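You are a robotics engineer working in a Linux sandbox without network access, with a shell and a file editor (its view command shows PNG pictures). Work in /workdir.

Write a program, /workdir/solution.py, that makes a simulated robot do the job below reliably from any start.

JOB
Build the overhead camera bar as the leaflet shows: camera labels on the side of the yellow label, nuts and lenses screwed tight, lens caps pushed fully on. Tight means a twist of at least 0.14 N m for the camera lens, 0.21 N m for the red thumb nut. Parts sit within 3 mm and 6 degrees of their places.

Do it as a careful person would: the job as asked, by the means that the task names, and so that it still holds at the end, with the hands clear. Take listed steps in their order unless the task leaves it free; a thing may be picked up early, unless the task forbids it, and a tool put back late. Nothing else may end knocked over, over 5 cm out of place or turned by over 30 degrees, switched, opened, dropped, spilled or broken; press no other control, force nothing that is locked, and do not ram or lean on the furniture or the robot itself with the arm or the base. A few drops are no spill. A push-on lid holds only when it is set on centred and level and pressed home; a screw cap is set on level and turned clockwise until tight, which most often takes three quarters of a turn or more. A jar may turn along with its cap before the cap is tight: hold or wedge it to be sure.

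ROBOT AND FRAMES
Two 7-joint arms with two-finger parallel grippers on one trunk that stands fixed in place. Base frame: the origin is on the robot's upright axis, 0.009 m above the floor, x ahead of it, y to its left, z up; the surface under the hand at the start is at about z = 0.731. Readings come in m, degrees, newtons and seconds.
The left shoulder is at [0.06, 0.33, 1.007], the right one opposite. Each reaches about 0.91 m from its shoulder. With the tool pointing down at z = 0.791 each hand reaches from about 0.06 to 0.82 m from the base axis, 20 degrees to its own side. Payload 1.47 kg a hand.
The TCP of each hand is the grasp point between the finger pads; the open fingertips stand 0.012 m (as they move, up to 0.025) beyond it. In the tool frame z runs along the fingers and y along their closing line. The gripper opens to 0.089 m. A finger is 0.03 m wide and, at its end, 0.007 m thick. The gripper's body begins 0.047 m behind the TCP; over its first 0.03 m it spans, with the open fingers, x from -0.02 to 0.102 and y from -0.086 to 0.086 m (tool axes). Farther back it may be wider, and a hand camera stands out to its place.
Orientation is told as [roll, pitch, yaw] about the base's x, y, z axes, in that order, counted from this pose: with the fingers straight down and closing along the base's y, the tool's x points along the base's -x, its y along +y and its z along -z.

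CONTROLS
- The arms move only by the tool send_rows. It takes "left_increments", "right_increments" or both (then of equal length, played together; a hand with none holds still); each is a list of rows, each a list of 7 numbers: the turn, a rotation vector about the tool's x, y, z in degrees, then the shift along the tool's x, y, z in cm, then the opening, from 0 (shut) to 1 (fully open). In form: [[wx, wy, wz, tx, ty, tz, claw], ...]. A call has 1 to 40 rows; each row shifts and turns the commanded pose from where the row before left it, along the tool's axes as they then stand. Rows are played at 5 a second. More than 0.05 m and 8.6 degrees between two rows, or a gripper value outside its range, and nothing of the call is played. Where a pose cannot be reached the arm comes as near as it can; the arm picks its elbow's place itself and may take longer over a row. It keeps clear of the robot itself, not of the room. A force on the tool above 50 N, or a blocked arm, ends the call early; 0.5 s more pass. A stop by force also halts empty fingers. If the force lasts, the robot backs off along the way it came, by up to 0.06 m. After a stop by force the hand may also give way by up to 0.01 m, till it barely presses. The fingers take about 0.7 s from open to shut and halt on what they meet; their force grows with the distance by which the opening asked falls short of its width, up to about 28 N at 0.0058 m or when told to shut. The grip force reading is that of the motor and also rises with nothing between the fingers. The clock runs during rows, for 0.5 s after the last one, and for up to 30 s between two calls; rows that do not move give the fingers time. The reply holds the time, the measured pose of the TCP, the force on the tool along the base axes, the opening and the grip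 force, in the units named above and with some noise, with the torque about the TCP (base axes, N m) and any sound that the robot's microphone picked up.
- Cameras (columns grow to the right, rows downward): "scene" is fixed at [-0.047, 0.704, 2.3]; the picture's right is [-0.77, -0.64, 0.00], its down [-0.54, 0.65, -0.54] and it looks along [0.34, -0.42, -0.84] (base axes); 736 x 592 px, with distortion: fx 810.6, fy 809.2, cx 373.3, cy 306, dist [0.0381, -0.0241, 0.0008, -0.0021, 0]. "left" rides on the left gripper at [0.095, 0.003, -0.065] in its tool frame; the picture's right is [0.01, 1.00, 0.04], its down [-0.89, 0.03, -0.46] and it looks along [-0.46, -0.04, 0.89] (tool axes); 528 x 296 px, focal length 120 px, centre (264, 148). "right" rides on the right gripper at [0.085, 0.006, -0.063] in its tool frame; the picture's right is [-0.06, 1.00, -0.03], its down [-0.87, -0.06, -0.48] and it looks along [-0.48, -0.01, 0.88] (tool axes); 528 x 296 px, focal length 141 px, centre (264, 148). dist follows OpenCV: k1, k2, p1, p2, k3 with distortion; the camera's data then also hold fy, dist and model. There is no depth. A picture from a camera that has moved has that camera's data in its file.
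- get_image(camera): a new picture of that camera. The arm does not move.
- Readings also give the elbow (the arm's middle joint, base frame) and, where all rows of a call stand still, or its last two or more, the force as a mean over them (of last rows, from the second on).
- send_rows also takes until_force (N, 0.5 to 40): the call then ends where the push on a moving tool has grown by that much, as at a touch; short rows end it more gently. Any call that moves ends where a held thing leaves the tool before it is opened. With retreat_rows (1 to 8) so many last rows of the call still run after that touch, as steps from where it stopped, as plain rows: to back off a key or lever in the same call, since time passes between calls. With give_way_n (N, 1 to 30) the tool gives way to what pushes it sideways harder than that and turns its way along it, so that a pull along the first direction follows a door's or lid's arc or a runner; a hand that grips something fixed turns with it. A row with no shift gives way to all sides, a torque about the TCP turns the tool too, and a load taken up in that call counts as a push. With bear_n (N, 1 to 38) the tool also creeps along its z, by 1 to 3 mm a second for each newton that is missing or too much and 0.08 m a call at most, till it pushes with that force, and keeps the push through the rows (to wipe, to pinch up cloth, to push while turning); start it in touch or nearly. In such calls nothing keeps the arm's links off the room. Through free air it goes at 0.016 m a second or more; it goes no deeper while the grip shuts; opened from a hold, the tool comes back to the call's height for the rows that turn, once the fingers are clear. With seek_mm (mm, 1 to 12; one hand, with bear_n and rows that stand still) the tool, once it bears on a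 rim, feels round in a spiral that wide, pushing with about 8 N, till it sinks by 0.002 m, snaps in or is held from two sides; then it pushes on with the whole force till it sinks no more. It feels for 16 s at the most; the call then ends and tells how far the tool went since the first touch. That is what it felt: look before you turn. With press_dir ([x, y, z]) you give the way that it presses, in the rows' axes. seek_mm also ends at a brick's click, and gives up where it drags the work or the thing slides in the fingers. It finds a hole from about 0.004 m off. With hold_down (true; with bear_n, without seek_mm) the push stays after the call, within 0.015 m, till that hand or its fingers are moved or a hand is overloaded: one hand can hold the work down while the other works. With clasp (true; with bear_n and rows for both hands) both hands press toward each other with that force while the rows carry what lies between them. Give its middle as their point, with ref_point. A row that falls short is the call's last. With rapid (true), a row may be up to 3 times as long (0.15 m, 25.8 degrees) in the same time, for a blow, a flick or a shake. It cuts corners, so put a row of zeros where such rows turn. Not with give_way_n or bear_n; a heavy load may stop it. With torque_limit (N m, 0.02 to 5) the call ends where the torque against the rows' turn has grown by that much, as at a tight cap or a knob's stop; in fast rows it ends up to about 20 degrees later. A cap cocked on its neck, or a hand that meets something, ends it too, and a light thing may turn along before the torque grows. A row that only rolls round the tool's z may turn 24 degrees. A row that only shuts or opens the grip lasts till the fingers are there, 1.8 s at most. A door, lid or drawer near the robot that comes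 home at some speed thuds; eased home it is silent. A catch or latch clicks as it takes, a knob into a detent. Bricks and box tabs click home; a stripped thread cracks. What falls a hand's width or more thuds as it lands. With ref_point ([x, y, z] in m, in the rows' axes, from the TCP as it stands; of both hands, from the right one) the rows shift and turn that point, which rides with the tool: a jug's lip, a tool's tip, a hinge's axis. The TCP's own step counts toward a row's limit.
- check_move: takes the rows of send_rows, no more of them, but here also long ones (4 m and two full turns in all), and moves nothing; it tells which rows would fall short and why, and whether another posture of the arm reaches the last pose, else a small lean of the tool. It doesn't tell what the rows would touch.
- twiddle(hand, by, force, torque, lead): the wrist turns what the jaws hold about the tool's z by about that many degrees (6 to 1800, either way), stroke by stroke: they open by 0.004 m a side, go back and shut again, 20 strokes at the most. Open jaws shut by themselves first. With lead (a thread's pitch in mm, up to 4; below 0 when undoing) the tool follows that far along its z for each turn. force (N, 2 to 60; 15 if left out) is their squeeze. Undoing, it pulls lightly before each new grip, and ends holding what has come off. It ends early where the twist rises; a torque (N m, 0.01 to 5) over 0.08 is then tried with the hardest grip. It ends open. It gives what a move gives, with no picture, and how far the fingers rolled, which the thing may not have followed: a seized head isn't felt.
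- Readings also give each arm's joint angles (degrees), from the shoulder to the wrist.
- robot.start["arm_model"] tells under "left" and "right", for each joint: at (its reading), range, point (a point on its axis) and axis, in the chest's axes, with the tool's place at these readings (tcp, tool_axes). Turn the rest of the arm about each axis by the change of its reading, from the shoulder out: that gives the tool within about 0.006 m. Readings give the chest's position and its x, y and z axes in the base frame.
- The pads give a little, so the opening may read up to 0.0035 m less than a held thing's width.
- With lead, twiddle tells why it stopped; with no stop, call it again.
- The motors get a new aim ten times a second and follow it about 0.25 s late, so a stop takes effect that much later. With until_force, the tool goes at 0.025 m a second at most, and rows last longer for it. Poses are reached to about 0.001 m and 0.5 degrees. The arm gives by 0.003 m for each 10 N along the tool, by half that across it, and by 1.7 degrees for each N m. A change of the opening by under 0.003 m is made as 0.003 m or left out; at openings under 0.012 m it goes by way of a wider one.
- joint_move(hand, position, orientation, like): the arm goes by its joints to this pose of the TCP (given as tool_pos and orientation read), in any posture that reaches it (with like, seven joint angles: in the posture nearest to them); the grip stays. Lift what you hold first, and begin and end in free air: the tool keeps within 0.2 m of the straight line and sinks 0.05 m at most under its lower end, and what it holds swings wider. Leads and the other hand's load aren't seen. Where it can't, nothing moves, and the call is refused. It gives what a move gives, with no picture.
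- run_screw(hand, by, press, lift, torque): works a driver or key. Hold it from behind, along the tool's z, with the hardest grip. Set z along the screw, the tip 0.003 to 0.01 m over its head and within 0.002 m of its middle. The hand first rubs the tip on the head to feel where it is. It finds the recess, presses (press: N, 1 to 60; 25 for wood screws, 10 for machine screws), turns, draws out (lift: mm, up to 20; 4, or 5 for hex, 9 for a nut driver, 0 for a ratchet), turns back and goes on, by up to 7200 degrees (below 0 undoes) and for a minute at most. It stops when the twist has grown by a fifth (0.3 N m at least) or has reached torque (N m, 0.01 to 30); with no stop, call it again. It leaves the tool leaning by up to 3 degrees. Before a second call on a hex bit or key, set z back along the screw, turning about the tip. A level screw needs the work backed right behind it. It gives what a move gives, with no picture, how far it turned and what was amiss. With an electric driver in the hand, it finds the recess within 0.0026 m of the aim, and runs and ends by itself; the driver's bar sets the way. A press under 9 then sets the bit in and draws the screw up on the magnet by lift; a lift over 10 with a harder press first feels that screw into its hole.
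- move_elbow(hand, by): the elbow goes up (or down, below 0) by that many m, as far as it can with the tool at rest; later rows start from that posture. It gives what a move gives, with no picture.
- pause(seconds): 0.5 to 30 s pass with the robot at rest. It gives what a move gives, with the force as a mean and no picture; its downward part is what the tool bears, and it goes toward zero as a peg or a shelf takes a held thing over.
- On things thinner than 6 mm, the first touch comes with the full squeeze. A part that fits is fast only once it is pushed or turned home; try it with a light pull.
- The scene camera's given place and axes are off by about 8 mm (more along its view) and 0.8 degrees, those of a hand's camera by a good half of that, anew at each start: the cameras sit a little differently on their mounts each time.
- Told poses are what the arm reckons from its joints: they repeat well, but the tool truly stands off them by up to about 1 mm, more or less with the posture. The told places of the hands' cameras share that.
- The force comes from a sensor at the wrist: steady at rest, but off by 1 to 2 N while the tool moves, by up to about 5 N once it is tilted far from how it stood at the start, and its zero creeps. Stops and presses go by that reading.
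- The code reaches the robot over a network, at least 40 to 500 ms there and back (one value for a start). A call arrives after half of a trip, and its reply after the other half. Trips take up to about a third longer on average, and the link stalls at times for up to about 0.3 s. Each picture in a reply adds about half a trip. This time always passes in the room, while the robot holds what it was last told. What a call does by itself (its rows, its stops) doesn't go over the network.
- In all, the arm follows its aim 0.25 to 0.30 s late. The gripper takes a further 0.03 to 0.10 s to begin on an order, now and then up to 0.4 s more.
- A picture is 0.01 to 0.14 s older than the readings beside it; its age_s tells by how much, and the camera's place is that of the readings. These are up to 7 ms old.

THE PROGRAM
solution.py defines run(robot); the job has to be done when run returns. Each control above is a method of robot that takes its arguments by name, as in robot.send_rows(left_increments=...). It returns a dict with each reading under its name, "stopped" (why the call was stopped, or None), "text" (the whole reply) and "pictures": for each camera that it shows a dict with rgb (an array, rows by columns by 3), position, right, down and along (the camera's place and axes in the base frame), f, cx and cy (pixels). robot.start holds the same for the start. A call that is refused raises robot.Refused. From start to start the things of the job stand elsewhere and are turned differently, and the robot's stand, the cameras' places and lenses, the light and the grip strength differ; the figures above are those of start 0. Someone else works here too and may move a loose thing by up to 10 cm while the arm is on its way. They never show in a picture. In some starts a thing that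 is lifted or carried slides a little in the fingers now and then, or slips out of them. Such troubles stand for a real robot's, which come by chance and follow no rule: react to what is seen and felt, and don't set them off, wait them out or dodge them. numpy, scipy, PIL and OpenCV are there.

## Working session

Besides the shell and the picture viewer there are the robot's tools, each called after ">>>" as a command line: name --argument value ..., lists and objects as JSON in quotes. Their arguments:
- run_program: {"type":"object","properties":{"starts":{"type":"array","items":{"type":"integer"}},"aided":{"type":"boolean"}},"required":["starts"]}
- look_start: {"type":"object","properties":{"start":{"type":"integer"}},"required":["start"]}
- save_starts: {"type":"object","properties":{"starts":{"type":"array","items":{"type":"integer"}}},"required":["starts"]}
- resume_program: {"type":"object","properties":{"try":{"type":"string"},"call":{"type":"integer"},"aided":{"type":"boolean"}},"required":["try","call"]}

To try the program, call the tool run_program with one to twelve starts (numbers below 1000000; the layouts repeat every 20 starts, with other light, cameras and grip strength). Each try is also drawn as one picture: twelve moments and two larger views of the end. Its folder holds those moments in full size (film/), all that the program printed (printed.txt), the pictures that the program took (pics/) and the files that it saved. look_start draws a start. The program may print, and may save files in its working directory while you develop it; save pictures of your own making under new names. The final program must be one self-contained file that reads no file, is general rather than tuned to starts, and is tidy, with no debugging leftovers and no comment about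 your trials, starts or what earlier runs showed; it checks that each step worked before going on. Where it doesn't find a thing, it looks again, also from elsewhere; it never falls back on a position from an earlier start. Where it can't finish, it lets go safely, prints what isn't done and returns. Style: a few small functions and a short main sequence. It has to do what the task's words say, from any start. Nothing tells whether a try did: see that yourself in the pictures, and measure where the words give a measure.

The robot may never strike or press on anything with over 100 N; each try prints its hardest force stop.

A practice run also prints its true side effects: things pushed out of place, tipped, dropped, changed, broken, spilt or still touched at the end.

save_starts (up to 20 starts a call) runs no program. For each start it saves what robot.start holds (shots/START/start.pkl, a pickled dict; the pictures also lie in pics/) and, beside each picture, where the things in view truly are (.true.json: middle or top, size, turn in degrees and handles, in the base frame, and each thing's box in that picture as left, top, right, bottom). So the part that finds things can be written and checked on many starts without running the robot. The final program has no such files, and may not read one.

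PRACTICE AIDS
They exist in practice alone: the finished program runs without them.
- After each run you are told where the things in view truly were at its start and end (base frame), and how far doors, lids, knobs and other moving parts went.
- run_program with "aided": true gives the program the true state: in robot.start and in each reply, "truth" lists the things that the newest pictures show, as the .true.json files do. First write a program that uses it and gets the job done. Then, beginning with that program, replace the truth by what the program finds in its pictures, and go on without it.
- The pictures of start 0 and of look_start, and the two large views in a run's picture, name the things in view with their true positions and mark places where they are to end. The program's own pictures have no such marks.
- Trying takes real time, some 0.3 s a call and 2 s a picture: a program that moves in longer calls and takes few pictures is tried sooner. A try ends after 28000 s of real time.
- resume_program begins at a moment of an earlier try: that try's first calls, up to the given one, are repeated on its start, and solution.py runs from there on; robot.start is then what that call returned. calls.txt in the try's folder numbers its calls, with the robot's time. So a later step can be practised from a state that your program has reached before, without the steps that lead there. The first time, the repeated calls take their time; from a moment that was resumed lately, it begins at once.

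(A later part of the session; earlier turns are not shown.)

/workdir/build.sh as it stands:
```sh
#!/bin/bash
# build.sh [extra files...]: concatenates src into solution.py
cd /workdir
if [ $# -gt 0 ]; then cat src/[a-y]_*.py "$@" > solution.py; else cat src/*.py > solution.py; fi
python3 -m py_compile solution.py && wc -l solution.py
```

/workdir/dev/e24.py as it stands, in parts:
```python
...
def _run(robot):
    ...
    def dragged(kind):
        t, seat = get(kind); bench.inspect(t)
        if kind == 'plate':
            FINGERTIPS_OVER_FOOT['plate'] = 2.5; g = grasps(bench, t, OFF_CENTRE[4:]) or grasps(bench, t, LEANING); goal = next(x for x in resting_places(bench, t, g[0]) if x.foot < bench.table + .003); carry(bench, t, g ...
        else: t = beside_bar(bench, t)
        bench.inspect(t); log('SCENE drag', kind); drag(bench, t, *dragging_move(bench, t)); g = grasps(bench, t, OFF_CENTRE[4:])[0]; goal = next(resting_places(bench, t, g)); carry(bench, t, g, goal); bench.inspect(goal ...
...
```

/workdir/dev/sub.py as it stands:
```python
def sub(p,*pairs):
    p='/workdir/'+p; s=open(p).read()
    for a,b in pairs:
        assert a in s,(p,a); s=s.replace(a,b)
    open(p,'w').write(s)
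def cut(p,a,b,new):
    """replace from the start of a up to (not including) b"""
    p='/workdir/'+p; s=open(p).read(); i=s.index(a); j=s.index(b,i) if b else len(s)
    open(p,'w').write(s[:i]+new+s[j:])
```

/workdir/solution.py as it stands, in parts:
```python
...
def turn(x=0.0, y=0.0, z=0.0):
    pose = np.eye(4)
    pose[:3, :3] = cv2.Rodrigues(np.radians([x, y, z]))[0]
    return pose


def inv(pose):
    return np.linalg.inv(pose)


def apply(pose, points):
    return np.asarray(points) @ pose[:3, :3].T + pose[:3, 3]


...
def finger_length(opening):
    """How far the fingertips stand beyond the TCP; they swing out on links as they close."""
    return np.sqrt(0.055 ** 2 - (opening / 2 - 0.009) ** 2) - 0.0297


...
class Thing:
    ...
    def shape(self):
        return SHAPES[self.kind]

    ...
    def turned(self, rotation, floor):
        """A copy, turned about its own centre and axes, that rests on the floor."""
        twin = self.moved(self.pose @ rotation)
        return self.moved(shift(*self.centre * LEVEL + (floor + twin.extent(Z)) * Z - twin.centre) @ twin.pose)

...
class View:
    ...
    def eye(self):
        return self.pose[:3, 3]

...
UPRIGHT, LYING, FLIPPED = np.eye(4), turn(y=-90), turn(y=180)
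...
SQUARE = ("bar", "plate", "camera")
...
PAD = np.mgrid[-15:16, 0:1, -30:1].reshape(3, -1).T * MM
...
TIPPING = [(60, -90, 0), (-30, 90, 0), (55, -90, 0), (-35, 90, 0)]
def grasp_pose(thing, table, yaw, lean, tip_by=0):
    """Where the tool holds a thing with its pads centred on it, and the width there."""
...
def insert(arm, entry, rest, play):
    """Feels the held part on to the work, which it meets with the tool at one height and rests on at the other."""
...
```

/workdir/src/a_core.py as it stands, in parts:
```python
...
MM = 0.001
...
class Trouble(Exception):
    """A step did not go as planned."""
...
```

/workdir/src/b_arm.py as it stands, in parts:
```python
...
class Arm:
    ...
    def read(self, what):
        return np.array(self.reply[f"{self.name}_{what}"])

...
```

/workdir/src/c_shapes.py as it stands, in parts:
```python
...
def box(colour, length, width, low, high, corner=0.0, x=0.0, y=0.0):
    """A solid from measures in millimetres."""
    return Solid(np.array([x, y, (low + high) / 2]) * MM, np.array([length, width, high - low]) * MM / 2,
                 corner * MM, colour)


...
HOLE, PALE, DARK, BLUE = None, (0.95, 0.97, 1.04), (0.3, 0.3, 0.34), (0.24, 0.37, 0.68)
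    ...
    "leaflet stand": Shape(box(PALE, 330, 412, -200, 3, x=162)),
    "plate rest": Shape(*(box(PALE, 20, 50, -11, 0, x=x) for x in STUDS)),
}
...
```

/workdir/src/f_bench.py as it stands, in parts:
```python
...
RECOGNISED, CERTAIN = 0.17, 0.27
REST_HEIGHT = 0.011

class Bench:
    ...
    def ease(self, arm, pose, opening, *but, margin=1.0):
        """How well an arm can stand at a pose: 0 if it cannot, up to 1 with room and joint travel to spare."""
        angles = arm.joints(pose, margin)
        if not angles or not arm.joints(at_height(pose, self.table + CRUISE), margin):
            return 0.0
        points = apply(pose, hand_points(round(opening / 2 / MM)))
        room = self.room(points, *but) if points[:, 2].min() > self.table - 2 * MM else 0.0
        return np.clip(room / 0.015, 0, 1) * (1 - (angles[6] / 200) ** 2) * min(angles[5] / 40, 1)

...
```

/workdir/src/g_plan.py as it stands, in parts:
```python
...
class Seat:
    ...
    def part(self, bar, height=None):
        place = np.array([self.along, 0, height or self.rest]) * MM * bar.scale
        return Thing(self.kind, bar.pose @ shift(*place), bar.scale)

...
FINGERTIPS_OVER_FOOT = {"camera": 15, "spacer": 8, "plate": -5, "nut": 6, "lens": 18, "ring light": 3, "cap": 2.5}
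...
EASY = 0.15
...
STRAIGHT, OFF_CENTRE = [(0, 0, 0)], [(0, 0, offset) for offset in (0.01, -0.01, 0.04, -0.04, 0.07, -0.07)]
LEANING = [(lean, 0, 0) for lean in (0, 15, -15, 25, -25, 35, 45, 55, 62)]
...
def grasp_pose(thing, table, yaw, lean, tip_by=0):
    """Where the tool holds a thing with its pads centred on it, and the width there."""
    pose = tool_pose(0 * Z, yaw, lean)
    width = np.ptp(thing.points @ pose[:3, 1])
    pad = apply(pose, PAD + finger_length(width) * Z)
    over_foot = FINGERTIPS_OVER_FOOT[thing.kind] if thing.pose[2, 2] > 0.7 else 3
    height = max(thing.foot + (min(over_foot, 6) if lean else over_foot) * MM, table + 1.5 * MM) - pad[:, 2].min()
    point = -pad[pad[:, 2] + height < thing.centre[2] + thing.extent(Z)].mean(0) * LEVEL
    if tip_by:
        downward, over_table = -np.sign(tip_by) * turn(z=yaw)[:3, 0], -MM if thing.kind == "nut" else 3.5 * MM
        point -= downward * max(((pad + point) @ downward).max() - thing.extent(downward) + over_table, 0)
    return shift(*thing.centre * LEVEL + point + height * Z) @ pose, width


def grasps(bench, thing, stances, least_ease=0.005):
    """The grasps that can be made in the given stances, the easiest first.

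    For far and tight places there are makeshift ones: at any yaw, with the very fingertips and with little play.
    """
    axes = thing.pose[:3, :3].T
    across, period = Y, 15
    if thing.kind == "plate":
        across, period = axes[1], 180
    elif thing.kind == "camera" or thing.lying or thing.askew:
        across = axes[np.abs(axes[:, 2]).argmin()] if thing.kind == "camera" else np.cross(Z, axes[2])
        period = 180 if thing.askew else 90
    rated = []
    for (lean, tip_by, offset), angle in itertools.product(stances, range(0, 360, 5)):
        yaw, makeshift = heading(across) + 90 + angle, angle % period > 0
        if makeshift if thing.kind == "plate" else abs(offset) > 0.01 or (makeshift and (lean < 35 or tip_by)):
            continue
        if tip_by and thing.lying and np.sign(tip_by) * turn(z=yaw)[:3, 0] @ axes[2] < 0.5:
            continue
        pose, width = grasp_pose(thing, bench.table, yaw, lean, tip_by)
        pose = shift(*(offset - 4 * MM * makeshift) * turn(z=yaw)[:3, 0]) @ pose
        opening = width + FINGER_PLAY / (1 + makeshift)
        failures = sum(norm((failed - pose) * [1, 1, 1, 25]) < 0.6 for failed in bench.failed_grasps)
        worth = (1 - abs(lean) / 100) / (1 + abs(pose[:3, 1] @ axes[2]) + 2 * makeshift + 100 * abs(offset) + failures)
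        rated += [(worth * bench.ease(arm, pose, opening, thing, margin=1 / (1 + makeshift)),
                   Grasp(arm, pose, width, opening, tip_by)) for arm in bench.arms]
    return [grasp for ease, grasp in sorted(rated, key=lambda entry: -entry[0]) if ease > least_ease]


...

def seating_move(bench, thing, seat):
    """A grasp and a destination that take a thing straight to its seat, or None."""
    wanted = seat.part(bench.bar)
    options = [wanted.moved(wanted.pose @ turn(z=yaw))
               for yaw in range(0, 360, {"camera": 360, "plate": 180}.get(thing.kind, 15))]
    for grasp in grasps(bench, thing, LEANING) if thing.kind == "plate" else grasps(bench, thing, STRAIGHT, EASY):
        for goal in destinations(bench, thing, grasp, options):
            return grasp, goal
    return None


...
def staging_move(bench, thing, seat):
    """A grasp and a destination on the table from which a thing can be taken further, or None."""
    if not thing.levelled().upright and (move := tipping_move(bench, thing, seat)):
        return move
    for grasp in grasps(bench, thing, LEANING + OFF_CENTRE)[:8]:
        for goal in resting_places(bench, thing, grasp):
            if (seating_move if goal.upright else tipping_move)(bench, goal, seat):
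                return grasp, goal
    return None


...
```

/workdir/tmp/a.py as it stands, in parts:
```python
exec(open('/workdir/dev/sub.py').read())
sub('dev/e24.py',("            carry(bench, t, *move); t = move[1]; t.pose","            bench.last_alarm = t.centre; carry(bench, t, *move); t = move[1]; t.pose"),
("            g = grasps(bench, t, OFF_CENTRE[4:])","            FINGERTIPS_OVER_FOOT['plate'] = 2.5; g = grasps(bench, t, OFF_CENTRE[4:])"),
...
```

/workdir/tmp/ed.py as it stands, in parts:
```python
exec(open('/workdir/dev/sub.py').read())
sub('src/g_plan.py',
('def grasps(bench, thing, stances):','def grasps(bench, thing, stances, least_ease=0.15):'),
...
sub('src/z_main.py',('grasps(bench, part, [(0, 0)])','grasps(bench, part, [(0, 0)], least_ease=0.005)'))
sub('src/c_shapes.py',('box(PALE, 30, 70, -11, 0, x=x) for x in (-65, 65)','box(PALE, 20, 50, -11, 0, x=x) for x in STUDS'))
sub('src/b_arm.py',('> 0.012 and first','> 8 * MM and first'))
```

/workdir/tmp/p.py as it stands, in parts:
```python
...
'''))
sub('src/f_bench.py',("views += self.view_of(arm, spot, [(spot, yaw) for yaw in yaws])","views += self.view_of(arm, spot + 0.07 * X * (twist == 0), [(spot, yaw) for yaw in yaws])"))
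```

```bash
cd /workdir && for s in 174 175 185; do echo == $s; grep -v '^      ' runs/035_start$s/log.txt | cut -c1-200 | head -60; done
```

```text
== 174
 113.6 c90 p44 seen 740.0
 142.9 c96 p44 touched 739.7
 142.9 c96 p44 survey table 739.7 scale 0.9630 17 
 181.2 c102 p47 inspect bar [ 523.6 -115.   774.2] up1 h-118 sc0.57 err [-0.4 -1.  -0.8] yaw -0 tilt 0
 194.6 c109 p50 inspect nut [ 507.7 -394.1  747.9] up1 h8 sc0.58 
 194.6 c109 p50 no flip
 194.6 c109 p50 SCENE flipped
 209.8 c115 p53 inspect nut [ 507.5 -394.   747.9] up1 h-28 sc0.59 
 209.8 c115 p53 OK righted
 222.4 c122 p56 inspect plate [683.2 -79.3 753.1] up1 h66 sc0.67 err [-0.8 -0.3 -1.9] yaw 0 tilt 0
 235.7 c127 p57  picked right lean 0 0 w 44.9/44.3 [-1.  -0.2  0.1] J [ 15.8  42.5   1.9  88.1  -1.6  49.2 -48. ]
 261.1 c139 p60 inspect plate [395.4   7.  742.1] up1 h87 sc0.69 err [-0.6 -1.  -0.9] yaw -0 tilt 0
 261.1 c139 p60 SCENE drag plate
 261.1 c139 p60 DRAG plate right [14.1 -5.1  0. ] lean 0
 280.3 c144 p61   ! send_rows None   [411.6  43.9 769. ] [-2.4, 0.6, 4.3] 0.0
 292.8 c152 p64 inspect plate [409.    3.2 742.1] up1 h87 sc0.70 err [-1.  -0.8 -0.9] yaw -0 tilt 0
 312.5 c158 p65 TROUBLE in pick the grip missed the plate
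 312.5 c158 p65 ERR f
    try: r = inner(*a, **k)
  File "solution.py", line 1291, in pick
    raise Trouble(f"the grip missed the {thing.kind}")
<run_path>.Trouble: the grip missed the plate

 324.4 c165 p68 inspect nut [ 507.4 -394.1  747.9] up1 h-58 sc0.56 
 337.8 c170 p69  picked right lean -30 90 w 25.2/26.0 [-1.   0.9  0.5] J [ 16.6  35.3 -19.5 103.7  -4.5  68.5 -29.4]
 373.9 c185 p72 inspect nut [349.2 156.8 752.7] up0 h-72 sc0.31 
 391.6 c190 p73  picked left lean -35 90 w 25.5/25.9 [1.5 1.5 1.2] J [  4.9  -3.3  16.6 162.8  96.8  27.4  37.2]
 434.8 c207 p76 inspect nut [ 347.1 -193.   747.9] up-1 h61 sc0.40 err [-0.9 -0.  -1.1] yaw 0 tilt 180
 434.8 c207 p76 SCENE flipped
 446.9 c214 p79 inspect nut [ 346.9 -193.   747.9] up-1 h72 sc0.39 err [-1.1 -0.  -1.1] yaw 0 tilt 180
 461.7 c220 p80 TROUBLE in pick the grip missed the nut
 474.8 c227 p83 inspect nut [ 337.9 -205.3  747.9] up-1 h69 sc0.39 
 508.5 c232 p84  picked right lean -15 0 w 25.2/25.9 [-0.9  0.9  0.5] J [ 18.6   3.5   6.3 148.7  -2.5  43.   -2.8]
 536.9 c245 p87 inspect nut [347.8  57.1 747.9] up-1 h67 sc0.38 
 569.4 c253 p88  picked left lean -15 0 w 25.8/25.9 [-0.3 -0.4 -0.2] J [ 40.7  17.2   1.3 129.4   3.6  48.5   9.3]
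 595.4 c265 p91 inspect nut [346.1  57.2 747.9] up-1 h136 sc0.27 
 610.2 c270 p92  picked left lean -30 90 w 24.8/25.8 [-0.4 -0.3 -1. ] J [ 39.3  28.6   5.2 111.9  -3.1  69.7   1.4]
 620.4 c274 p92   ! send_rows stopped in row 8 (left hand): the held thing left the tool; the commanded pose is now the measured one   [ 352.6 -218.2  863.8] [1.8, 3.3, 1.9] 0.0
 620.4 c274 p92 TROUBLE in set_down the hand met something
 753.5 c373 p135 survey table 739.7 scale 0.9630 16 
 753.5 c373 p135 TROUBLE in inspect the nut was not where it should be
 796.1 c380 p138 inspect nut [ 731.8 -347.7  747.9] up1 h45 sc0.57 err [1820.8  -67.7  733.9] yaw 0 tilt 90
 796.1 c380 p138 OK righted
== 175
 160.7 c90 p44 seen 740.0
 193.7 c96 p44 touched 735.6
 193.7 c96 p44 survey table 735.6 scale 1.0048 17 
 235.3 c102 p47 inspect bar [563.3 -16.8 771.6] up1 h-97 sc0.44 err [-0.7  1.2 -0.4] yaw 0 tilt 0
 253.1 c109 p50 inspect nut [ 409.  -426.3  744.2] up1 h-135 sc0.43 err [1.  0.7 0.2] yaw 0 tilt 0
 269.5 c114 p51  picked right lean -30 90 w 26.5/27.1 [ 0.4 -0.1 -0.1] J [-19.2  22.1  -3.3 123.3  13.6  63.3  13.3]
 307.3 c127 p54 inspect nut [401.5 106.6 749.2] up-0 h-67 sc0.29 err [-0.5  0.6  0.2] yaw 0 tilt 90
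 332.5 c135 p55  picked left lean -35 90 w 26.5/27.1 [-1.1 -1.3 -0.9] J [ 30.5   7.3  -1.4 150.5 107.8  21.6  39.1]
 375.5 c150 p58 inspect nut [398.1   6.6 744.2] up-1 h138 sc0.35 
 375.5 c150 p58 SCENE flipped
 386.9 c156 p61 inspect nut [397.9   6.6 744.2] up-1 h168 sc0.35 
 414.1 c165 p62 TROUBLE in pick the grip missed the nut
 427.5 c172 p65 inspect nut [397.4   1.2 744.2] up-1 h-49 sc0.26 
 446.5 c178 p66 TROUBLE in pick the grip missed the nut
 460.9 c185 p69 inspect nut [394.7  -2.2 744.2] up-1 h36 sc0.25 
 500.9 c193 p70  picked left lean -15 0 w 27.2/27.0 [0.  0.  1.1] J [ 42.7  28.8   2.2 111.5  -1.5  54.8   0.7]
 529.8 c205 p73 inspect nut [400.    7.1 744.2] up-1 h82 sc0.37 err [0.  0.1 0.2] yaw 0 tilt 180
 566.8 c210 p74  picked left lean -15 0 w 26.5/27.1 [0.1 0.1 0.8] J [ 39.9  28.5   4.1 112.   -3.1  54.7   0.7]
 596.0 c222 p77 inspect nut [400.    7.2 744.2] up-1 h124 sc0.33 
 612.9 c228 p78 TROUBLE in pick the grip missed the nut
 627.0 c235 p81 inspect nut [398.4  11.2 744.2] up-1 h131 sc0.33 err [0.4 0.2 0.2] yaw 0 tilt 180
 645.9 c240 p82  picked left lean -30 90 w 25.9/26.9 [ 0.9 -0.7  0.4] J [ 48.8  23.8   6.8 122.9 -44.6  49.3 -45.2]
 651.1 c242 p82   ! send_rows stopped in row 7 (left hand): the held thing left the tool; the commanded pose is now the measured one   [400.1  15.8 897.3] [-0.9, -0.3, -0.3] 0.0
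 651.1 c242 p82 TROUBLE in move stopped in row 7 (left hand): the held thing left the tool; the commanded pose is now the measured one
 821.1 c336 p125 survey table 735.6 scale 1.0048 17 
 821.1 c336 p125 TROUBLE in inspect the nut was not where it should be
 821.1 c336 p125 NOT righted
 868.5 c343 p128 inspect plate [700.9 -45.3 749.2] up1 h83 sc0.51 err [-0.1  2.7 -1.8] yaw 0 tilt 0
 887.5 c348 p129  picked right lean 0 0 w 46.4/46.2 [-0.3  0.1  0.1] J [  5.6  54.5  20.6  70.5 -19.9  58.4 -54.7]
 922.2 c361 p132 inspect plate [397.9   6.5 738.2] up1 h64 sc0.66 err [-0.1  1.5  0.2] yaw -0 tilt 0
 922.2 c361 p132 SCENE drag plate
 922.2 c361 p132 DRAG plate right [14.1  5.1  0. ] lean 0
 944.8 c366 p133   ! send_rows None   [429.8  48.8 765.1] [-2.3, -0.6, 5.8] 0.0
 963.2 c374 p136 inspect plate [410.1  12.2 738.2] up1 h64 sc0.65 err [-0.9  2.2  0.2] yaw -0 tilt 0
 984.1 c380 p137 TROUBLE in pick the grip missed the plate
 984.1 c380 p137 ERR f
    try: r = inner(*a, **k)
  File "solution.py", line 1291, in pick
    raise Trouble(f"the grip missed the {thing.kind}")
<run_path>.Trouble: the grip missed the plate

1007.7 c390 p140 inspect nut [597.  228.5 749.2] up0 h116 sc0.46 
1022.1 c395 p141  picked left lean -30 90 w 26.8/27.0 [0.7 0.  0.7] J [ 16.8  48.1   4.7  80.  -24.1  76.3 -32.8]
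1066.6 c411 p144 inspect nut [ 448.8 -141.6  744.2] up-1 h-50 sc0.25 
1086.7 c417 p145 TROUBLE in pick the grip missed the nut
1086.7 c417 p145 ERR n f
    try: r = inner(*a, **k)
  File "solution.py", line 1291, in pick
    raise Trouble(f"the grip missed the {thing.kind}")
<run_path>.Trouble: the grip missed the nut

== 185
 142.5 c90 p44 seen 740.0
 174.5 c96 p44 touched 735.1
 174.5 c96 p44 survey table 735.1 scale 0.9374 17 
 214.3 c102 p47 inspect bar [487.   58.4 768.7] up1 h127 sc0.56 err [ 0.  -0.6 -0.4] yaw 0 tilt 0
 231.2 c109 p50 inspect nut [ 580.3 -312.4  743.1] up1 h-5 sc0.46 err [ 0.3 -0.4  0.1] yaw 0 tilt 0
 246.2 c114 p51  picked right lean -30 90 w 24.8/25.3 [-1.2  0.3  0.4] J [-3.4 52.1  7.7 72.1 -4.7 86.3  4.5]
 278.6 c126 p54 inspect nut [439.2 -94.5 747.8] up0 h121 sc0.39 err [ 0.2  0.5 -0.2] yaw 0 tilt 90
 297.2 c131 p55  picked right lean -30 90 w 24.5/25.2 [-1.3 -0.5 -0.7] J [ 10.8  21.5   8.1 127.5  38.5  45.   46.8]
 331.4 c143 p58 inspect nut [444.1 -44.9 743.1] up-1 h-18 sc0.28 err [0.1 0.1 0.1] yaw 0 tilt 180
 331.4 c143 p58 SCENE flipped
 342.2 c149 p61 inspect nut [444.1 -44.9 743.1] up-1 h19 sc0.29 err [0.1 0.1 0.1] yaw 0 tilt 180
 355.1 c152 p61   LAG [-0.   0.7 -4.3] [ 28.3  50.5  40.   63.7 -36.1 105.5 -10.4]
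 368.1 c158 p62 TROUBLE in pick the grip missed the nut
 380.1 c165 p65 inspect nut [442.1 -41.2 743.1] up-1 h-48 sc0.23 err [ 0.1 -0.2  0.1] yaw 0 tilt 180
 397.9 c171 p66 TROUBLE in pick the grip missed the nut
 412.4 c178 p69 inspect nut [439.1 -39.6 743.1] up-1 h-43 sc0.27 err [-431.9  228.4    0.1] yaw 0 tilt 0
 438.9 c187 p70 TROUBLE in pick the grip missed the nut
 451.1 c194 p73 inspect nut [445.2 -41.3 743.1] up-1 h-24 sc0.28 err [-425.8  226.7    0.1] yaw 0 tilt 0
 494.9 c202 p74  picked left lean 0 0 w 25.2/25.1 [-0.6 -0.1  0.1] J [ 42.1  29.4   2.  113.3  -1.8  37.3   0.5]
 522.4 c214 p77 inspect nut [394.7   6.3 743.1] up-1 h-26 sc0.23 err [-476.3  274.3    0.1] yaw 0 tilt 0
 538.8 c220 p78 TROUBLE in pick the grip missed the nut
 550.7 c227 p81 inspect nut [398.8  11.4 743.1] up-1 h-51 sc0.24 err [-472.2  279.4    0.1] yaw 0 tilt 0
 578.6 c232 p82  picked left lean -15 0 w 25.2/25.3 [-0.4 -0.4 -0.2] J [ 42.5  27.6   0.9 113.3  -1.2  54.2  -0.7]
 593.5 c237 p82 NOT righted
 606.3 c244 p85 inspect plate [668.8  54.3 748.5] up1 h83 sc0.57 err [-0.2  0.3 -1.5] yaw 0 tilt 0
 620.8 c247 p85   LAG [-2.   2.   1.7] [ 11.2  51.4  31.7  58.  -24.7  76.7 -45. ]
 632.0 c252 p86  picked right lean 0 0 w 43.2/43.1 [-0.2 -0.6  1.2] J [ 26.7  55.    1.6  66.5  -1.6  58.6 -54.9]
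 661.8 c264 p89 inspect plate [345.7 -44.4 737.5] up1 h123 sc0.68 err [ 0.7 -0.4  0.5] yaw 0 tilt 0
 661.8 c264 p89 SCENE drag plate
 661.8 c264 p89 DRAG plate right [-7.5 13.   0. ] lean -15
 684.6 c269 p90   ! send_rows None   [312.   -3.1 767. ] [1.4, -2.4, 4.3] 0.0
 701.8 c277 p93 inspect plate [339.5 -32.  737.5] up1 h123 sc0.68 err [ 0.5 -0.   0.5] yaw 0 tilt 0
 732.0 c286 p94 TROUBLE in pick the grip missed the plate
 732.0 c286 p94 ERR f
    try: r = inner(*a, **k)
  File "solution.py", line 1291, in pick
    raise Trouble(f"the grip missed the {thing.kind}")
<run_path>.Trouble: the grip missed the plate

 744.9 c293 p97 inspect nut [395.4   6.5 743.1] up-1 h13 sc0.24 err [-475.6  274.5    0.1] yaw 0 tilt 0
 762.6 c299 p98 TROUBLE in pick the grip missed the nut
 762.6 c299 p98 ERR n f
    try: r = inner(*a, **k)
  File "solution.py", line 1291, in pick
    raise Trouble(f"the grip missed the {thing.kind}")
<run_path>.Trouble: the grip missed the nut
```

```bash
cd /workdir
./build.sh >/dev/null; cat > dev/t27.py <<'E'
# bite of the pads for each kind / state / stance
import sys; sys.path.insert(0,'/workdir')
from solution import *
np.set_printoptions(precision=1,suppress=True)
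def bite(t,pose,w):
    p=apply(inv(pose),np.vstack([apply(t.frame,np.array([s.centre+[s.half[0]*np.cos(a),s.half[1]*np.sin(a),z*s.half[2]] for a in np.radians(range(0,360,2)) for z in np.linspace(-1,1,25)])) for s in t.shape.bodies]) if t.kind not in SQUARE else t.points)
    p=p[(p[:,1]>p[:,1].max()-(.00002 if t.kind!='lens' else .00025))&(abs(p[:,0])<.013)]
    return (finger_length(w)-p[:,2].min())*1000 if len(p) else -9
for kind in ('nut','cap','ring light','spacer','lens','camera'):
  for name,rest in (('flipped',FLIPPED),('lying',LYING),('up',UPRIGHT)):
    o=[]
    for lean,tip,_ in (TIPPING if name!='up' else [])+[(0,0,0),(25,0,0),(45,0,0),(62,0,0)]:
        r=[]
        for s in (.93,):
            t=Thing(kind,np.eye(4),s).turned(rest,0)
            yaw=0 if not tip or not t.lying or np.sign(tip)*t.pose[0,2]>.5 else 180
            pose,w=grasp_pose(t,0,yaw,lean,tip)
            g=t.turned(turn(*tip*pose[:3,1]@t.pose[:3,:3]),0)
            low=apply(g.pose@inv(t.pose)@pose,PAD+finger_length(w)*Z)[:,2].min()
            r.append('%.1f/%.1f'%(bite(t,pose,w),low*1000))
        o.append('%d,%d: %s'%(lean,tip,' '.join(r)))
    print(kind,name,' | '.join(o))
E
python3 dev/t27.py
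```

```text
nut flipped 60,-90: 3.2/-1.0 | -30,90: 1.1/-1.0 | 55,-90: 2.0/-1.0 | -35,90: 0.6/-1.0 | 0,0: 8.2/3.0 | 25,0: 4.5/3.0 | 45,0: 6.1/3.0 | 62,0: 9.4/3.0
nut lying 60,-90: 6.6/-1.0 | -30,90: 4.1/-1.0 | 55,-90: 5.4/-1.0 | -35,90: 3.7/-1.0 | 0,0: 10.0/3.0 | 25,0: 9.0/3.0 | 45,0: 12.0/3.0 | 62,0: 17.4/3.0
nut up 0,0: 9.8/6.0 | 25,0: 6.7/6.0 | 45,0: 7.2/6.0 | 62,0: 9.0/6.0
cap flipped 60,-90: 3.9/3.5 | -30,90: 1.5/3.5 | 55,-90: 2.7/3.5 | -35,90: 1.1/3.5 | 0,0: 8.2/3.0 | 25,0: 5.7/3.0 | 45,0: 6.2/3.0 | 62,0: 7.6/3.0
cap lying 60,-90: 1.3/3.5 | -30,90: 4.1/3.5 | 55,-90: 0.9/3.5 | -35,90: 2.8/3.5 | 0,0: 15.3/3.0 | 25,0: 13.3/3.0 | 45,0: 14.8/3.0 | 62,0: 17.3/3.0
cap up 0,0: 8.7/2.5 | 25,0: 6.0/2.5 | 45,0: 6.6/2.5 | 62,0: 8.1/2.5
ring light flipped 60,-90: 9.3/6.1 | -30,90: 6.9/3.5 | 55,-90: 8.5/5.4 | -35,90: 7.0/3.5 | 0,0: 10.0/3.0 | 25,0: 7.1/3.0 | 45,0: 7.7/3.0 | 62,0: 9.5/3.0
ring light lying 60,-90: 6.7/3.5 | -30,90: 11.7/3.5 | 55,-90: 6.9/3.5 | -35,90: 10.2/3.5 | 0,0: 23.0/3.0 | 25,0: 20.5/3.0 | 45,0: 20.9/3.0 | 62,0: 22.0/3.0
ring light up 0,0: 10.0/3.0 | 25,0: 7.1/3.0 | 45,0: 7.7/3.0 | 62,0: 9.5/3.0
spacer flipped 60,-90: 4.0/3.5 | -30,90: 6.2/3.5 | 55,-90: 4.5/3.5 | -35,90: 5.5/3.5 | 0,0: 24.9/3.0 | 25,0: 19.6/3.0 | 45,0: 18.0/3.0 | 62,0: 17.9/3.0
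spacer lying 60,-90: 8.0/3.5 | -30,90: 4.2/3.5 | 55,-90: 6.3/3.5 | -35,90: 4.6/3.5 | 0,0: 5.8/3.0 | 25,0: 5.0/3.0 | 45,0: 5.7/3.0 | 62,0: 8.0/3.0
spacer up 0,0: 19.9/8.0 | 25,0: 16.7/6.0 | 45,0: 15.9/6.0 | 62,0: 16.9/6.0
lens flipped 60,-90: 13.2/3.5 | -30,90: 19.7/3.5 | 55,-90: 13.7/3.5 | -35,90: 18.1/3.5 | 0,0: 30.5/3.0 | 25,0: 25.1/3.0 | 45,0: 22.3/3.0 | 62,0: 20.5/3.0
lens lying 60,-90: 21.1/3.5 | -30,90: 13.6/3.5 | 55,-90: 19.5/3.5 | -35,90: 14.1/3.5 | 0,0: 14.7/3.0 | 25,0: 13.1/3.0 | 45,0: 16.4/3.0 | 62,0: 24.0/3.0
lens up 0,0: 17.3/18.0 | 25,0: 24.1/6.0 | 45,0: 21.5/6.0 | 62,0: 19.9/6.0
camera flipped 60,-90: 24.1/3.5 | -30,90: 22.9/3.5 | 55,-90: 23.4/3.5 | -35,90: 22.9/3.5 | 0,0: 23.8/3.0 | 25,0: 24.4/3.0 | 45,0: 26.7/3.0 | 62,0: 28.9/3.0
camera lying 60,-90: 21.2/3.5 | -30,90: 14.2/3.5 | 55,-90: 21.2/3.5 | -35,90: 13.4/3.5 | 0,0: 29.6/3.0 | 25,0: 26.1/3.0 | 45,0: 24.7/3.0 | 62,0: 23.9/3.0
camera up 0,0: 10.9/15.0 | 25,0: 20.1/6.0 | 45,0: 24.9/6.0 | 62,0: 28.2/6.0
```

```bash
cd /workdir && python3 - <<'E'
exec(open('/workdir/dev/sub.py').read())
sub('src/g_plan.py',
('''    over_foot = FINGERTIPS_OVER_FOOT[thing.kind] if thing.pose[2, 2] > 0.7 else 3
    height = max(thing.foot + (min(over_foot, 6) if lean else over_foot) * MM, table + 1.5 * MM) - pad[:, 2].min()
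''','''    small = thing.kind in ("nut", "cap", "spacer")
    over_foot = FINGERTIPS_OVER_FOOT[thing.kind] if thing.pose[2, 2] > 0.7 else 1.5 if small else 3
    height = max(thing.foot + (min(over_foot, 6) if lean else over_foot) * MM, table + 0.7 * MM) - pad[:, 2].min()
'''),
('''        downward, over_table = -np.sign(tip_by) * turn(z=yaw)[:3, 0], -MM if thing.kind == "nut" else 3.5 * MM
''','''        # The pads are to clear the table after the tipping, but for a small thing a firm hold comes first.
        downward, over_table = -np.sign(tip_by) * turn(z=yaw)[:3, 0], (3.5 if not small else -1 if thing.lying else -5) * MM
'''))
sub('src/g_plan.py',('''        downward, over_table = -np.sign(tip_by) * turn(z=yaw)[:3, 0], (3.5 if not small else -1 if thing.lying else -5) * MM
''','''        over_table = (3.5 if not small else -1 if thing.lying else -5) * MM
        downward = -np.sign(tip_by) * turn(z=yaw)[:3, 0]
'''))
sub('src/f_bench.py',('self.table - 2 * MM else 0.0','self.table - 6 * MM else 0.0'),('REST_HEIGHT = 0.011','REST_HEIGHT = 0.0125'))
sub('src/c_shapes.py',('box(PALE, 20, 50, -11, 0, x=x)','box(PALE, 20, 50, -12.5, 0, x=x)'))
sub('dev/e24.py',("FINGERTIPS_OVER_FOOT['plate'] = 2.5; ",""))
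E
./build.sh; python3 dev/t27.py | head -12; cat dev/t26.py | head -60; cat dev/t15.py | head -50
```

```text
1515 solution.py
nut flipped 60,-90: 7.4/-5.0 | -30,90: 4.4/-5.0 | 55,-90: 6.2/-5.0 | -35,90: 4.1/-5.0 | 0,0: 9.7/1.5 | 25,0: 5.6/1.5 | 45,0: 7.1/1.5 | 62,0: 10.6/1.5
nut lying 60,-90: 7.3/-1.0 | -30,90: 5.4/-1.0 | 55,-90: 6.3/-1.0 | -35,90: 5.0/-1.0 | 0,0: 11.5/1.5 | 25,0: 10.5/1.5 | 45,0: 13.7/1.5 | 62,0: 18.3/1.5
nut up 0,0: 9.8/6.0 | 25,0: 6.7/6.0 | 45,0: 7.2/6.0 | 62,0: 9.0/6.0
cap flipped 60,-90: 8.7/-1.1 | -30,90: 6.8/-4.5 | 55,-90: 8.0/-1.9 | -35,90: 6.9/-4.6 | 0,0: 9.7/1.5 | 25,0: 6.7/1.5 | 45,0: 7.3/1.5 | 62,0: 9.0/1.5
cap lying 60,-90: 5.9/-1.0 | -30,90: 7.6/-1.0 | 55,-90: 5.5/-1.0 | -35,90: 6.6/-1.0 | 0,0: 16.8/1.5 | 25,0: 14.6/1.5 | 45,0: 15.8/1.5 | 62,0: 18.1/1.5
cap up 0,0: 8.7/2.5 | 25,0: 6.0/2.5 | 45,0: 6.6/2.5 | 62,0: 8.1/2.5
ring light flipped 60,-90: 9.3/6.1 | -30,90: 6.9/3.5 | 55,-90: 8.5/5.4 | -35,90: 7.0/3.5 | 0,0: 10.0/3.0 | 25,0: 7.1/3.0 | 45,0: 7.7/3.0 | 62,0: 9.5/3.0
ring light lying 60,-90: 6.7/3.5 | -30,90: 11.7/3.5 | 55,-90: 6.9/3.5 | -35,90: 10.2/3.5 | 0,0: 23.0/3.0 | 25,0: 20.5/3.0 | 45,0: 20.9/3.0 | 62,0: 22.0/3.0
ring light up 0,0: 10.0/3.0 | 25,0: 7.1/3.0 | 45,0: 7.7/3.0 | 62,0: 9.5/3.0
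spacer flipped 60,-90: 12.1/-5.0 | -30,90: 16.8/-5.0 | 55,-90: 12.3/-5.0 | -35,90: 15.4/-5.0 | 0,0: 26.4/1.5 | 25,0: 21.0/1.5 | 45,0: 19.1/1.5 | 62,0: 18.5/1.5
spacer lying 60,-90: 10.6/-1.0 | -30,90: 7.2/-1.0 | 55,-90: 9.0/-1.0 | -35,90: 7.1/-1.0 | 0,0: 7.3/1.5 | 25,0: 6.7/1.5 | 45,0: 7.6/1.5 | 62,0: 11.4/1.5
spacer up 0,0: 19.9/8.0 | 25,0: 16.7/6.0 | 45,0: 15.9/6.0 | 62,0: 16.9/6.0
# Monte Carlo: is there a plan for a part that fell? args: runs
exec(open('/workdir/dev/off.py').read())
def cases(run,per=2):
    r=Rec(run); rng=np.random.default_rng(int(run[-3:])); seen=set()
    for n in sorted(r.raw):
        st=r.raw[n]['state']
        if not st['loose'] or st['seats'] in seen or not st['seats']: continue
        seen.add(st['seats'])
        for k in range(per):
            b=r.bench(n); seat=b.open_seats[0]; goal=seat.part(b.bar)
            ts=[t for t in b.loose if t.kind==seat.kind]
            if not ts: continue
            t=min(ts,key=lambda p:norm(p.centre-goal.centre)); b.loose.remove(t)
            rests={'camera':[UPRIGHT,FLIPPED,LYING,LYING,LYING],'spacer':[UPRIGHT,LYING,LYING],'plate':[UPRIGHT],'nut':[UPRIGHT,FLIPPED,UPRIGHT,FLIPPED,LYING],'lens':[LYING]*5+[UPRIGHT,FLIPPED]}.get(t.kind,[UPRIGHT,FLIPPED]*6+[LYING])
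            for _ in range(200):
                yaw=rng.uniform(0,360) if t.kind!='plate' else heading(goal.pose[:,0])+rng.normal(0,25)
                m=Thing(t.kind,turn(z=yaw),b.scale).turned(rests[rng.integers(len(rests))],b.table)
                p=t.centre+(goal.centre-t.centre)*np.clip(rng.uniform(-.4,1.3),0,1)+rng.normal(0,.025,3)
                m=m.moved(shift(*(p-m.centre)*LEVEL)@m.pose)
                if b.room(m.points)>.001: break
            else: continue
            d=turn(z=rng.uniform(0,360))[:3,0]*.002
            for _ in range(int(rng.exponential(.05)/.002)):
                if b.room(m.points+d)<.001 or (m.centre+d)[0]<.27 or abs((m.centre+d)[1])>.58: break
                m.pose=shift(*d)@m.pose
            b.loose.append(m); yield (run,n,k),b,m,seat
import signal
def alarm(*a): raise TimeoutError
signal.signal(signal.SIGALRM,alarm)
def plan(b,m,seat):
    signal.alarm(25)
    try: return (m.upright and seating_move(b,m,seat)) or staging_move(b,m,seat)
    except TimeoutError: print('SLOW',m.kind,m.centre,m.pose[2,2].round(),flush=True); return True
    finally: signal.alarm(0)
if __name__=='__main__':
  for run in sys.argv[1:]:
    o=[];N=0;t0=time.time()
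    for key,b,m,seat in cases(run):
        N+=1
        if not plan(b,m,seat):
            near=min([t for t in b.things if t is not m],key=lambda t:t.distance(m.points))
            o.append('%s %d.%d up%.0f %s %s %.0f g%d%s'%(m.kind[:4],key[1],key[2],m.pose[2,2],np.int32(m.centre[:2]*1000),near.kind,near.distance(m.points)*1000,len(grasps(b,m,LEANING)),' DRAG' if 'dragging_move' in globals() and dragging_move(b,m) else ''))
    print(run[-3:],N,'%.0fs'%(time.time()-t0),' | '.join(o),flush=True)
import sys
s=open('/workdir/dev/t14.py').read()
s=s.replace("for n in map(int,sys.argv[1:]):","""_g=Bench.go_over
def g2(self,arm,goal):
    try: _g(self,arm,goal)
    except Trouble:
        goal=at_height(goal,self.table+CRUISE)
        print(arm.name,'from',arm.aim[:3,3],arm.yaw(arm.aim),np.round(arm.joints(arm.aim)),'to',goal[:3,3],arm.yaw(goal),np.round(arm.joints(goal)))
        stops=[arm.drawn_in(arm.aim), arm.drawn_in(goal), goal]
        for leg in zip([arm.aim]+stops,stops): print('   ',''.join('.' if self.is_free(arm,p) else 'o' if arm.joints(p,.25) else ' J%.3f'%norm((p[:3,3]-WRIST_DROP*p[:3,2])[:2]) for p in arm.way(*leg)))
        raise
Bench.go_over=g2
for n in map(int,sys.argv[1:]):""")
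exec(s)
```

```bash
cd /workdir && python3 - <<'E'
exec(open('/workdir/dev/sub.py').read())
sub('src/g_plan.py',
('''def seating_move(bench, thing, seat):''','''def seating_grasps(bench, thing):
    return grasps(bench, thing, LEANING) if thing.kind == "plate" else grasps(bench, thing, STRAIGHT, EASY)


def seating_move(bench, thing, seat):'''),
('''    for grasp in grasps(bench, thing, LEANING) if thing.kind == "plate" else grasps(bench, thing, STRAIGHT, EASY):
''','''    for grasp in seating_grasps(bench, thing):
'''),
('''    """A grasp and a destination on the table from which a thing can be taken further, or None."""
''','''    """A grasp and a destination on the table from which a thing can be taken further, or None."""
    bench = copy(bench)
    bench.loose = [other for other in bench.loose if other is not thing]
    if not seating_grasps(bench, seat.part(bench.bar)):
        raise Trouble(f"the {seat.kind}'s place is blocked")
'''),
('''        if makeshift if thing.kind == "plate" else abs(offset) > 0.01 or (makeshift and (lean < 35 or tip_by)):
            continue
        if tip_by and thing.lying and np.sign(tip_by) * turn(z=yaw)[:3, 0] @ axes[2] < 0.5:
            continue
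''','''        unsafe = makeshift and (lean < 35 or tip_by or thing.kind == "plate")
        beside = abs(offset) > 0.01 and thing.kind != "plate"
        wrong_way = tip_by and thing.lying and np.sign(tip_by) * turn(z=yaw)[:3, 0] @ axes[2] < 0.5
        if unsafe or beside or wrong_way:
            continue
'''))
E
./build.sh; cat dev/t14.py; cat dev/par.sh; cat dev/t21.py; ls runs | sed 's/_start.*//' | uniq -c | tail -12
```

```text
1524 solution.py
# planning-only test on the truth of saved starts
exec(open('/workdir/dev/off.py').read()); exec(open('/workdir/src/z_main.py').read())
import json
class FakeArm(Arm):
    def __init__(s,name):
        s.name=name; s.side=1 if name=='left' else -1; s.shoulder=np.array([.06,.33*s.side,1.007]); s.claw=1.; s.held=None
        s.aim=tool_pose([.42,.2*s.side,1.02],180); s.mount=shift(.09,0,-.063); s.rows=0
    def move(s,g,step=.03): s.rows+=len(s.way(s.aim,g,step))+3; s.aim=g
    def swing(s,g): s.aim=g; s.rows+=15
    def read(s,w): return np.zeros(7)
    def look(s): s.rows+=3; return 1
def bench_from(n):
    T={}
    for f in glob.glob(f'/workdir/shots/{n}/pics/*.true.json'):
        for t in json.load(open(f))['things']: T[t['name'],tuple(t['centre'])]=t
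    v=types.SimpleNamespace(raw={'truth':list(T.values())}); things=truth_things([v])
    b=Bench.__new__(Bench); b.arms=[FakeArm('left'),FakeArm('right')]; b.parked=set(); b.open_seats=list(SEATS)
    b.bar=[t for t in things if t.kind=='bar'][0]; b.table,b.scale=b.bar.foot,b.bar.scale; b.loose=[t for t in things if t is not b.bar]
    b.fixtures=[Thing('plate rest',t.pose,b.scale) for t in things if t.kind=='plate']
    sp=[np.array([x,y,b.table]) for x in np.arange(.35,.7,.05) for y in np.arange(-.5,.5,.05)]
    b.free_spots=sorted([p for p in sp if all(t.distance(p+.01*Z)>.065 for t in things)],key=lambda p:norm(p[:2]-(.42,0)))[:25]
    return b
for n in map(int,sys.argv[1:]):
    b=bench_from(n); out=[]; t0=time.time()
    for seat in SEATS:
        parts=[t for t in b.loose if t.kind==seat.kind]; o=seat.kind[:3]
        if parts:
            thing=min(parts,key=lambda p:norm(p.centre-seat.part(b.bar).centre))
            for _ in range(5):
              try:
                k=len(b.look_round(thing)); o+='' if k==3 else f'(v{k})'
                if seat.holds(thing,b.bar): break
                se=thing.upright and seating_move(b,thing,seat); mv=se or staging_move(b,thing,seat)
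                if not mv: o+=' NOPLAN %s'%thing.centre; break
                g,goal=mv; a=g.arm; o+=' %s%d'%(a.name[0],round(np.degrees(np.arcsin(g.pose[2, 0]))))+'t'*bool(g.tip_by)
                a.claw=g.opening/FULL_OPENING; b.go_over(a,g.pose); a.move(g.pose); b.loose.remove(thing); a.held=thing.moved(inv(g.pose)@thing.pose)
                p=goal.pose@inv(a.held.pose); b.go_over(a,p); a.move(p); a.held=None; b.loose.append(goal); thing=goal
              except Trouble as e:
                o+=' TROUBLE '+str(e)
                for a in b.arms: a.held=None
                break
            out.append(o)
        b.add_to_bar(seat)
    print(n,'%.0fs'%(time.time()-t0),'sim %.0f'%(sum(a.rows for a in b.arms)*.2),'|'.join(out),flush=True)
#!/bin/bash
# par.sh script args...: runs the script on two halves of the args
s=$1; shift; a=("$@"); h=$(( (${#a[@]}+1)/2 )); export OMP_NUM_THREADS=1 OPENBLAS_NUM_THREADS=1
python3 $s "${a[@]:0:$h}" > /workdir/tmp/a.txt 2>&1 & python3 $s "${a[@]:$h}" > /workdir/tmp/b.txt 2>&1; wait; cat /workdir/tmp/a.txt /workdir/tmp/b.txt
# replays the first survey's recognise; prints least true scores and best false scores
exec(open('/workdir/dev/off.py').read())
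import re
for run in sys.argv[1:]:
    r=Rec(run); n=int(re.search(r'p(\d+) survey',open(r.dir+'/log.txt').read()).group(1))
    b=r.bench(n+1); views=[r.view(k,b) for k in range(r.first,n+1)]; b.bar.shape=SHAPES['bar']; T=truth_things(views)
    b.recognise(views); s=run[-3:]+' n%d bar %.2f'%(len(b.loose),b.bar.score)
    for k in ("plate","camera", "cap", "nut", "lens", "ring light", "spacer"):
        L=[t for t in b.loose if t.kind==k]
        f=b.search(b.model(k),1,views,b.things)
        s+=' | %s %.2f/%.2f'%(k[:3],min(t.score for t in L),f[0].score if f else 0)
        for t in L:
            if not (t.upright or k=='lens'): s+=' TUMBLED'
            if k!='nut':
                u=min([u for u in T if u.kind==k],key=lambda u:norm(u.centre-t.centre))
                if norm(u.centre-t.centre)>.003: s+=' BAD%s'%t.centre
                if k=='camera' and u.pose[:3,1]@t.pose[:3,1]<.9: s+=' label'
    if [u for u in T if u.kind=='bar'][0].pose[:3,1]@b.bar.pose[:3,1]<.9: s+=' BARLABEL'
    print(s,'leaf %.2f'%find_leaflet(views,b.table).score,flush=True)
      4 024
      6 025
      4 026
     12 027
     12 028
     12 029
      1 030
      2 032
     12 033
      4 034
      3 035
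      2 036
```

```bash
cd /workdir && ls shots | tr '\n' ' '; time dev/par.sh dev/t15.py $(seq 0 19) | cut -c1-230
```

```text
0 1 10 1000 1001 11 12 13 14 15 16 17 18 182 183 184 186 187 188 189 19 190 191 192 193 194 195 196 197 198 199 2 20 200 201 202 21 22 23 24 25 26 27 3 4 40 41 5 6 7 8 9 Traceback (most recent call last):
  File "/workdir/src/b_arm.py", line 76, in call
    self.reply = getattr(self.robot, control)(**arguments)
                         ^^^^^^^^^^
AttributeError: 'FakeArm' object has no attribute 'robot'

During handling of the above exception, another exception occurred:

Traceback (most recent call last):
  File "/workdir/dev/t15.py", line 14, in <module>
    exec(s)
    ~~~~^^^
  File "<string>", line 41, in <module>
  File "/workdir/src/f_bench.py", line 103, in look_round
    views += self.view_of(arm, thing.centre, stands)
             ~~~~~~~~~~~~^^^^^^^^^^^^^^^^^^^^^^^^^^^
  File "/workdir/src/f_bench.py", line 90, in view_of
    self.go_over(arm, pose)
    ~~~~~~~~~~~~^^^^^^^^^^^
  File "<string>", line 25, in g2
  File "/workdir/src/f_bench.py", line 68, in go_over
    self.park(self.arms[arm is self.arms[0]])
    ~~~~~~~~~^^^^^^^^^^^^^^^^^^^^^^^^^^^^^^^^
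  File "/workdir/src/f_bench.py", line 62, in park
    arm.play(arm.way(arm.aim, arm.drawn_in(at_height(arm.aim, 1.0))))
    ~~~~~~~~^^^^^^^^^^^^^^^^^^^^^^^^^^^^^^^^^^^^^^^^^^^^^^^^^^^^^^^^^
  File "/workdir/src/b_arm.py", line 88, in play
    if stopped := self.call("send_rows", **{self.name + "_increments": rows}, **options):
                  ~~~~~~~~~^^^^^^^^^^^^^^^^^^^^^^^^^^^^^^^^^^^^^^^^^^^^^^^^^^^^^^^^^^^^^
  File "/workdir/src/b_arm.py", line 77, in call
    except self.robot.Refused as refusal:
           ^^^^^^^^^^
AttributeError: 'FakeArm' object has no attribute 'robot'
Traceback (most recent call last):
  File "/workdir/src/b_arm.py", line 76, in call
    self.reply = getattr(self.robot, control)(**arguments)
                         ^^^^^^^^^^
AttributeError: 'FakeArm' object has no attribute 'robot'

During handling of the above exception, another exception occurred:

Traceback (most recent call last):
  File "/workdir/dev/t15.py", line 14, in <module>
    exec(s)
    ~~~~^^^
  File "<string>", line 41, in <module>
  File "/workdir/src/f_bench.py", line 103, in look_round
    views += self.view_of(arm, thing.centre, stands)
             ~~~~~~~~~~~~^^^^^^^^^^^^^^^^^^^^^^^^^^^
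  File "/workdir/src/f_bench.py", line 90, in view_of
    self.go_over(arm, pose)
    ~~~~~~~~~~~~^^^^^^^^^^^
  File "<string>", line 25, in g2
  File "/workdir/src/f_bench.py", line 68, in go_over
    self.park(self.arms[arm is self.arms[0]])
    ~~~~~~~~~^^^^^^^^^^^^^^^^^^^^^^^^^^^^^^^^
  File "/workdir/src/f_bench.py", line 62, in park
    arm.play(arm.way(arm.aim, arm.drawn_in(at_height(arm.aim, 1.0))))
    ~~~~~~~~^^^^^^^^^^^^^^^^^^^^^^^^^^^^^^^^^^^^^^^^^^^^^^^^^^^^^^^^^
  File "/workdir/src/b_arm.py", line 88, in play
    if stopped := self.call("send_rows", **{self.name + "_increments": rows}, **options):
                  ~~~~~~~~~^^^^^^^^^^^^^^^^^^^^^^^^^^^^^^^^^^^^^^^^^^^^^^^^^^^^^^^^^^^^^
  File "/workdir/src/b_arm.py", line 77, in call
    except self.robot.Refused as refusal:
           ^^^^^^^^^^
AttributeError: 'FakeArm' object has no attribute 'robot'
real	0m0.503s
user	0m0.789s
sys	0m0.096s
```

```bash
cd /workdir && time dev/par.sh dev/t21.py $(ls runs | grep ^028) | cut -c1-230
```

```text
140 n17 bar 0.56 | pla 0.64/0.03 | cam 0.53/0.02 | cap 0.72/0.02 | nut 0.47/0.00 | len 0.61/0.06 | rin 0.67/0.12 | spa 0.55/0.11 leaf 0.42
141 n17 bar 0.56 | pla 0.55/0.01 | cam 0.49/0.02 | cap 0.68/0.01 | nut 0.46/0.00 | len 0.60/0.05 | rin 0.69/0.18 | spa 0.50/0.11 leaf 0.37
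142 n17 bar 0.37 | pla 0.43/0.01 | cam 0.35/0.00 | cap 0.70/0.03 | nut 0.37/0.00 | len 0.46/0.08 | rin 0.68/0.08 | spa 0.34/0.15 leaf 0.36
143 n17 bar 0.51 | pla 0.45/0.00 | cam 0.39/0.02 | cap 0.68/0.02 | nut 0.55/0.00 | len 0.50/0.03 | rin 0.72/0.08 | spa 0.44/0.10 leaf 0.29
144 n17 bar 0.35 | pla 0.55/0.01 | cam 0.34/0.03 | cap 0.68/0.01 | nut 0.39/0.00 | len 0.47/0.05 | rin 0.72/0.06 | spa 0.39/0.12 leaf 0.33
147 n17 bar 0.40 | pla 0.59/0.00 | cam 0.35/0.02 | cap 0.57/0.01 | nut 0.40/0.02 | len 0.45/0.04 | rin 0.66/0.12 | spa 0.37/0.11 leaf 0.28
148 n17 bar 0.47 | pla 0.64/0.03 | cam 0.49/0.04 | cap 0.55/0.01 | nut 0.51/0.00 | len 0.56/0.05 | rin 0.69/0.07 | spa 0.46/0.18 leaf 0.42
149 n17 bar 0.57 | pla 0.70/0.02 | cam 0.52/0.07 | cap 0.66/0.01 | nut 0.39/0.01 | len 0.53/0.09 | rin 0.62/0.06 | spa 0.56/0.14 leaf 0.39
160 n17 bar 0.49 | pla 0.68/0.02 | cam 0.50/0.01 | cap 0.66/0.02 | nut 0.46/0.00 | len 0.59/0.06 | rin 0.64/0.12 | spa 0.60/0.10 leaf 0.36
161 n17 bar 0.60 | pla 0.57/0.01 | cam 0.47/0.03 | cap 0.68/0.02 | nut 0.41/0.00 | len 0.61/0.05 | rin 0.72/0.11 | spa 0.62/0.11 leaf 0.40
162 n17 bar 0.47 | pla 0.57/0.01 | cam 0.50/0.03 | cap 0.54/0.04 | nut 0.47/0.00 | len 0.54/0.06 | rin 0.71/0.10 | spa 0.46/0.12 leaf 0.36
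168 n17 bar 0.53 | pla 0.60/0.04 | cam 0.43/0.05 | cap 0.59/0.02 | nut 0.43/0.00 | len 0.55/0.04 | rin 0.69/0.09 | spa 0.45/0.11 leaf 0.33
real	8m30.410s
user	16m42.578s
sys	0m4.329s
```

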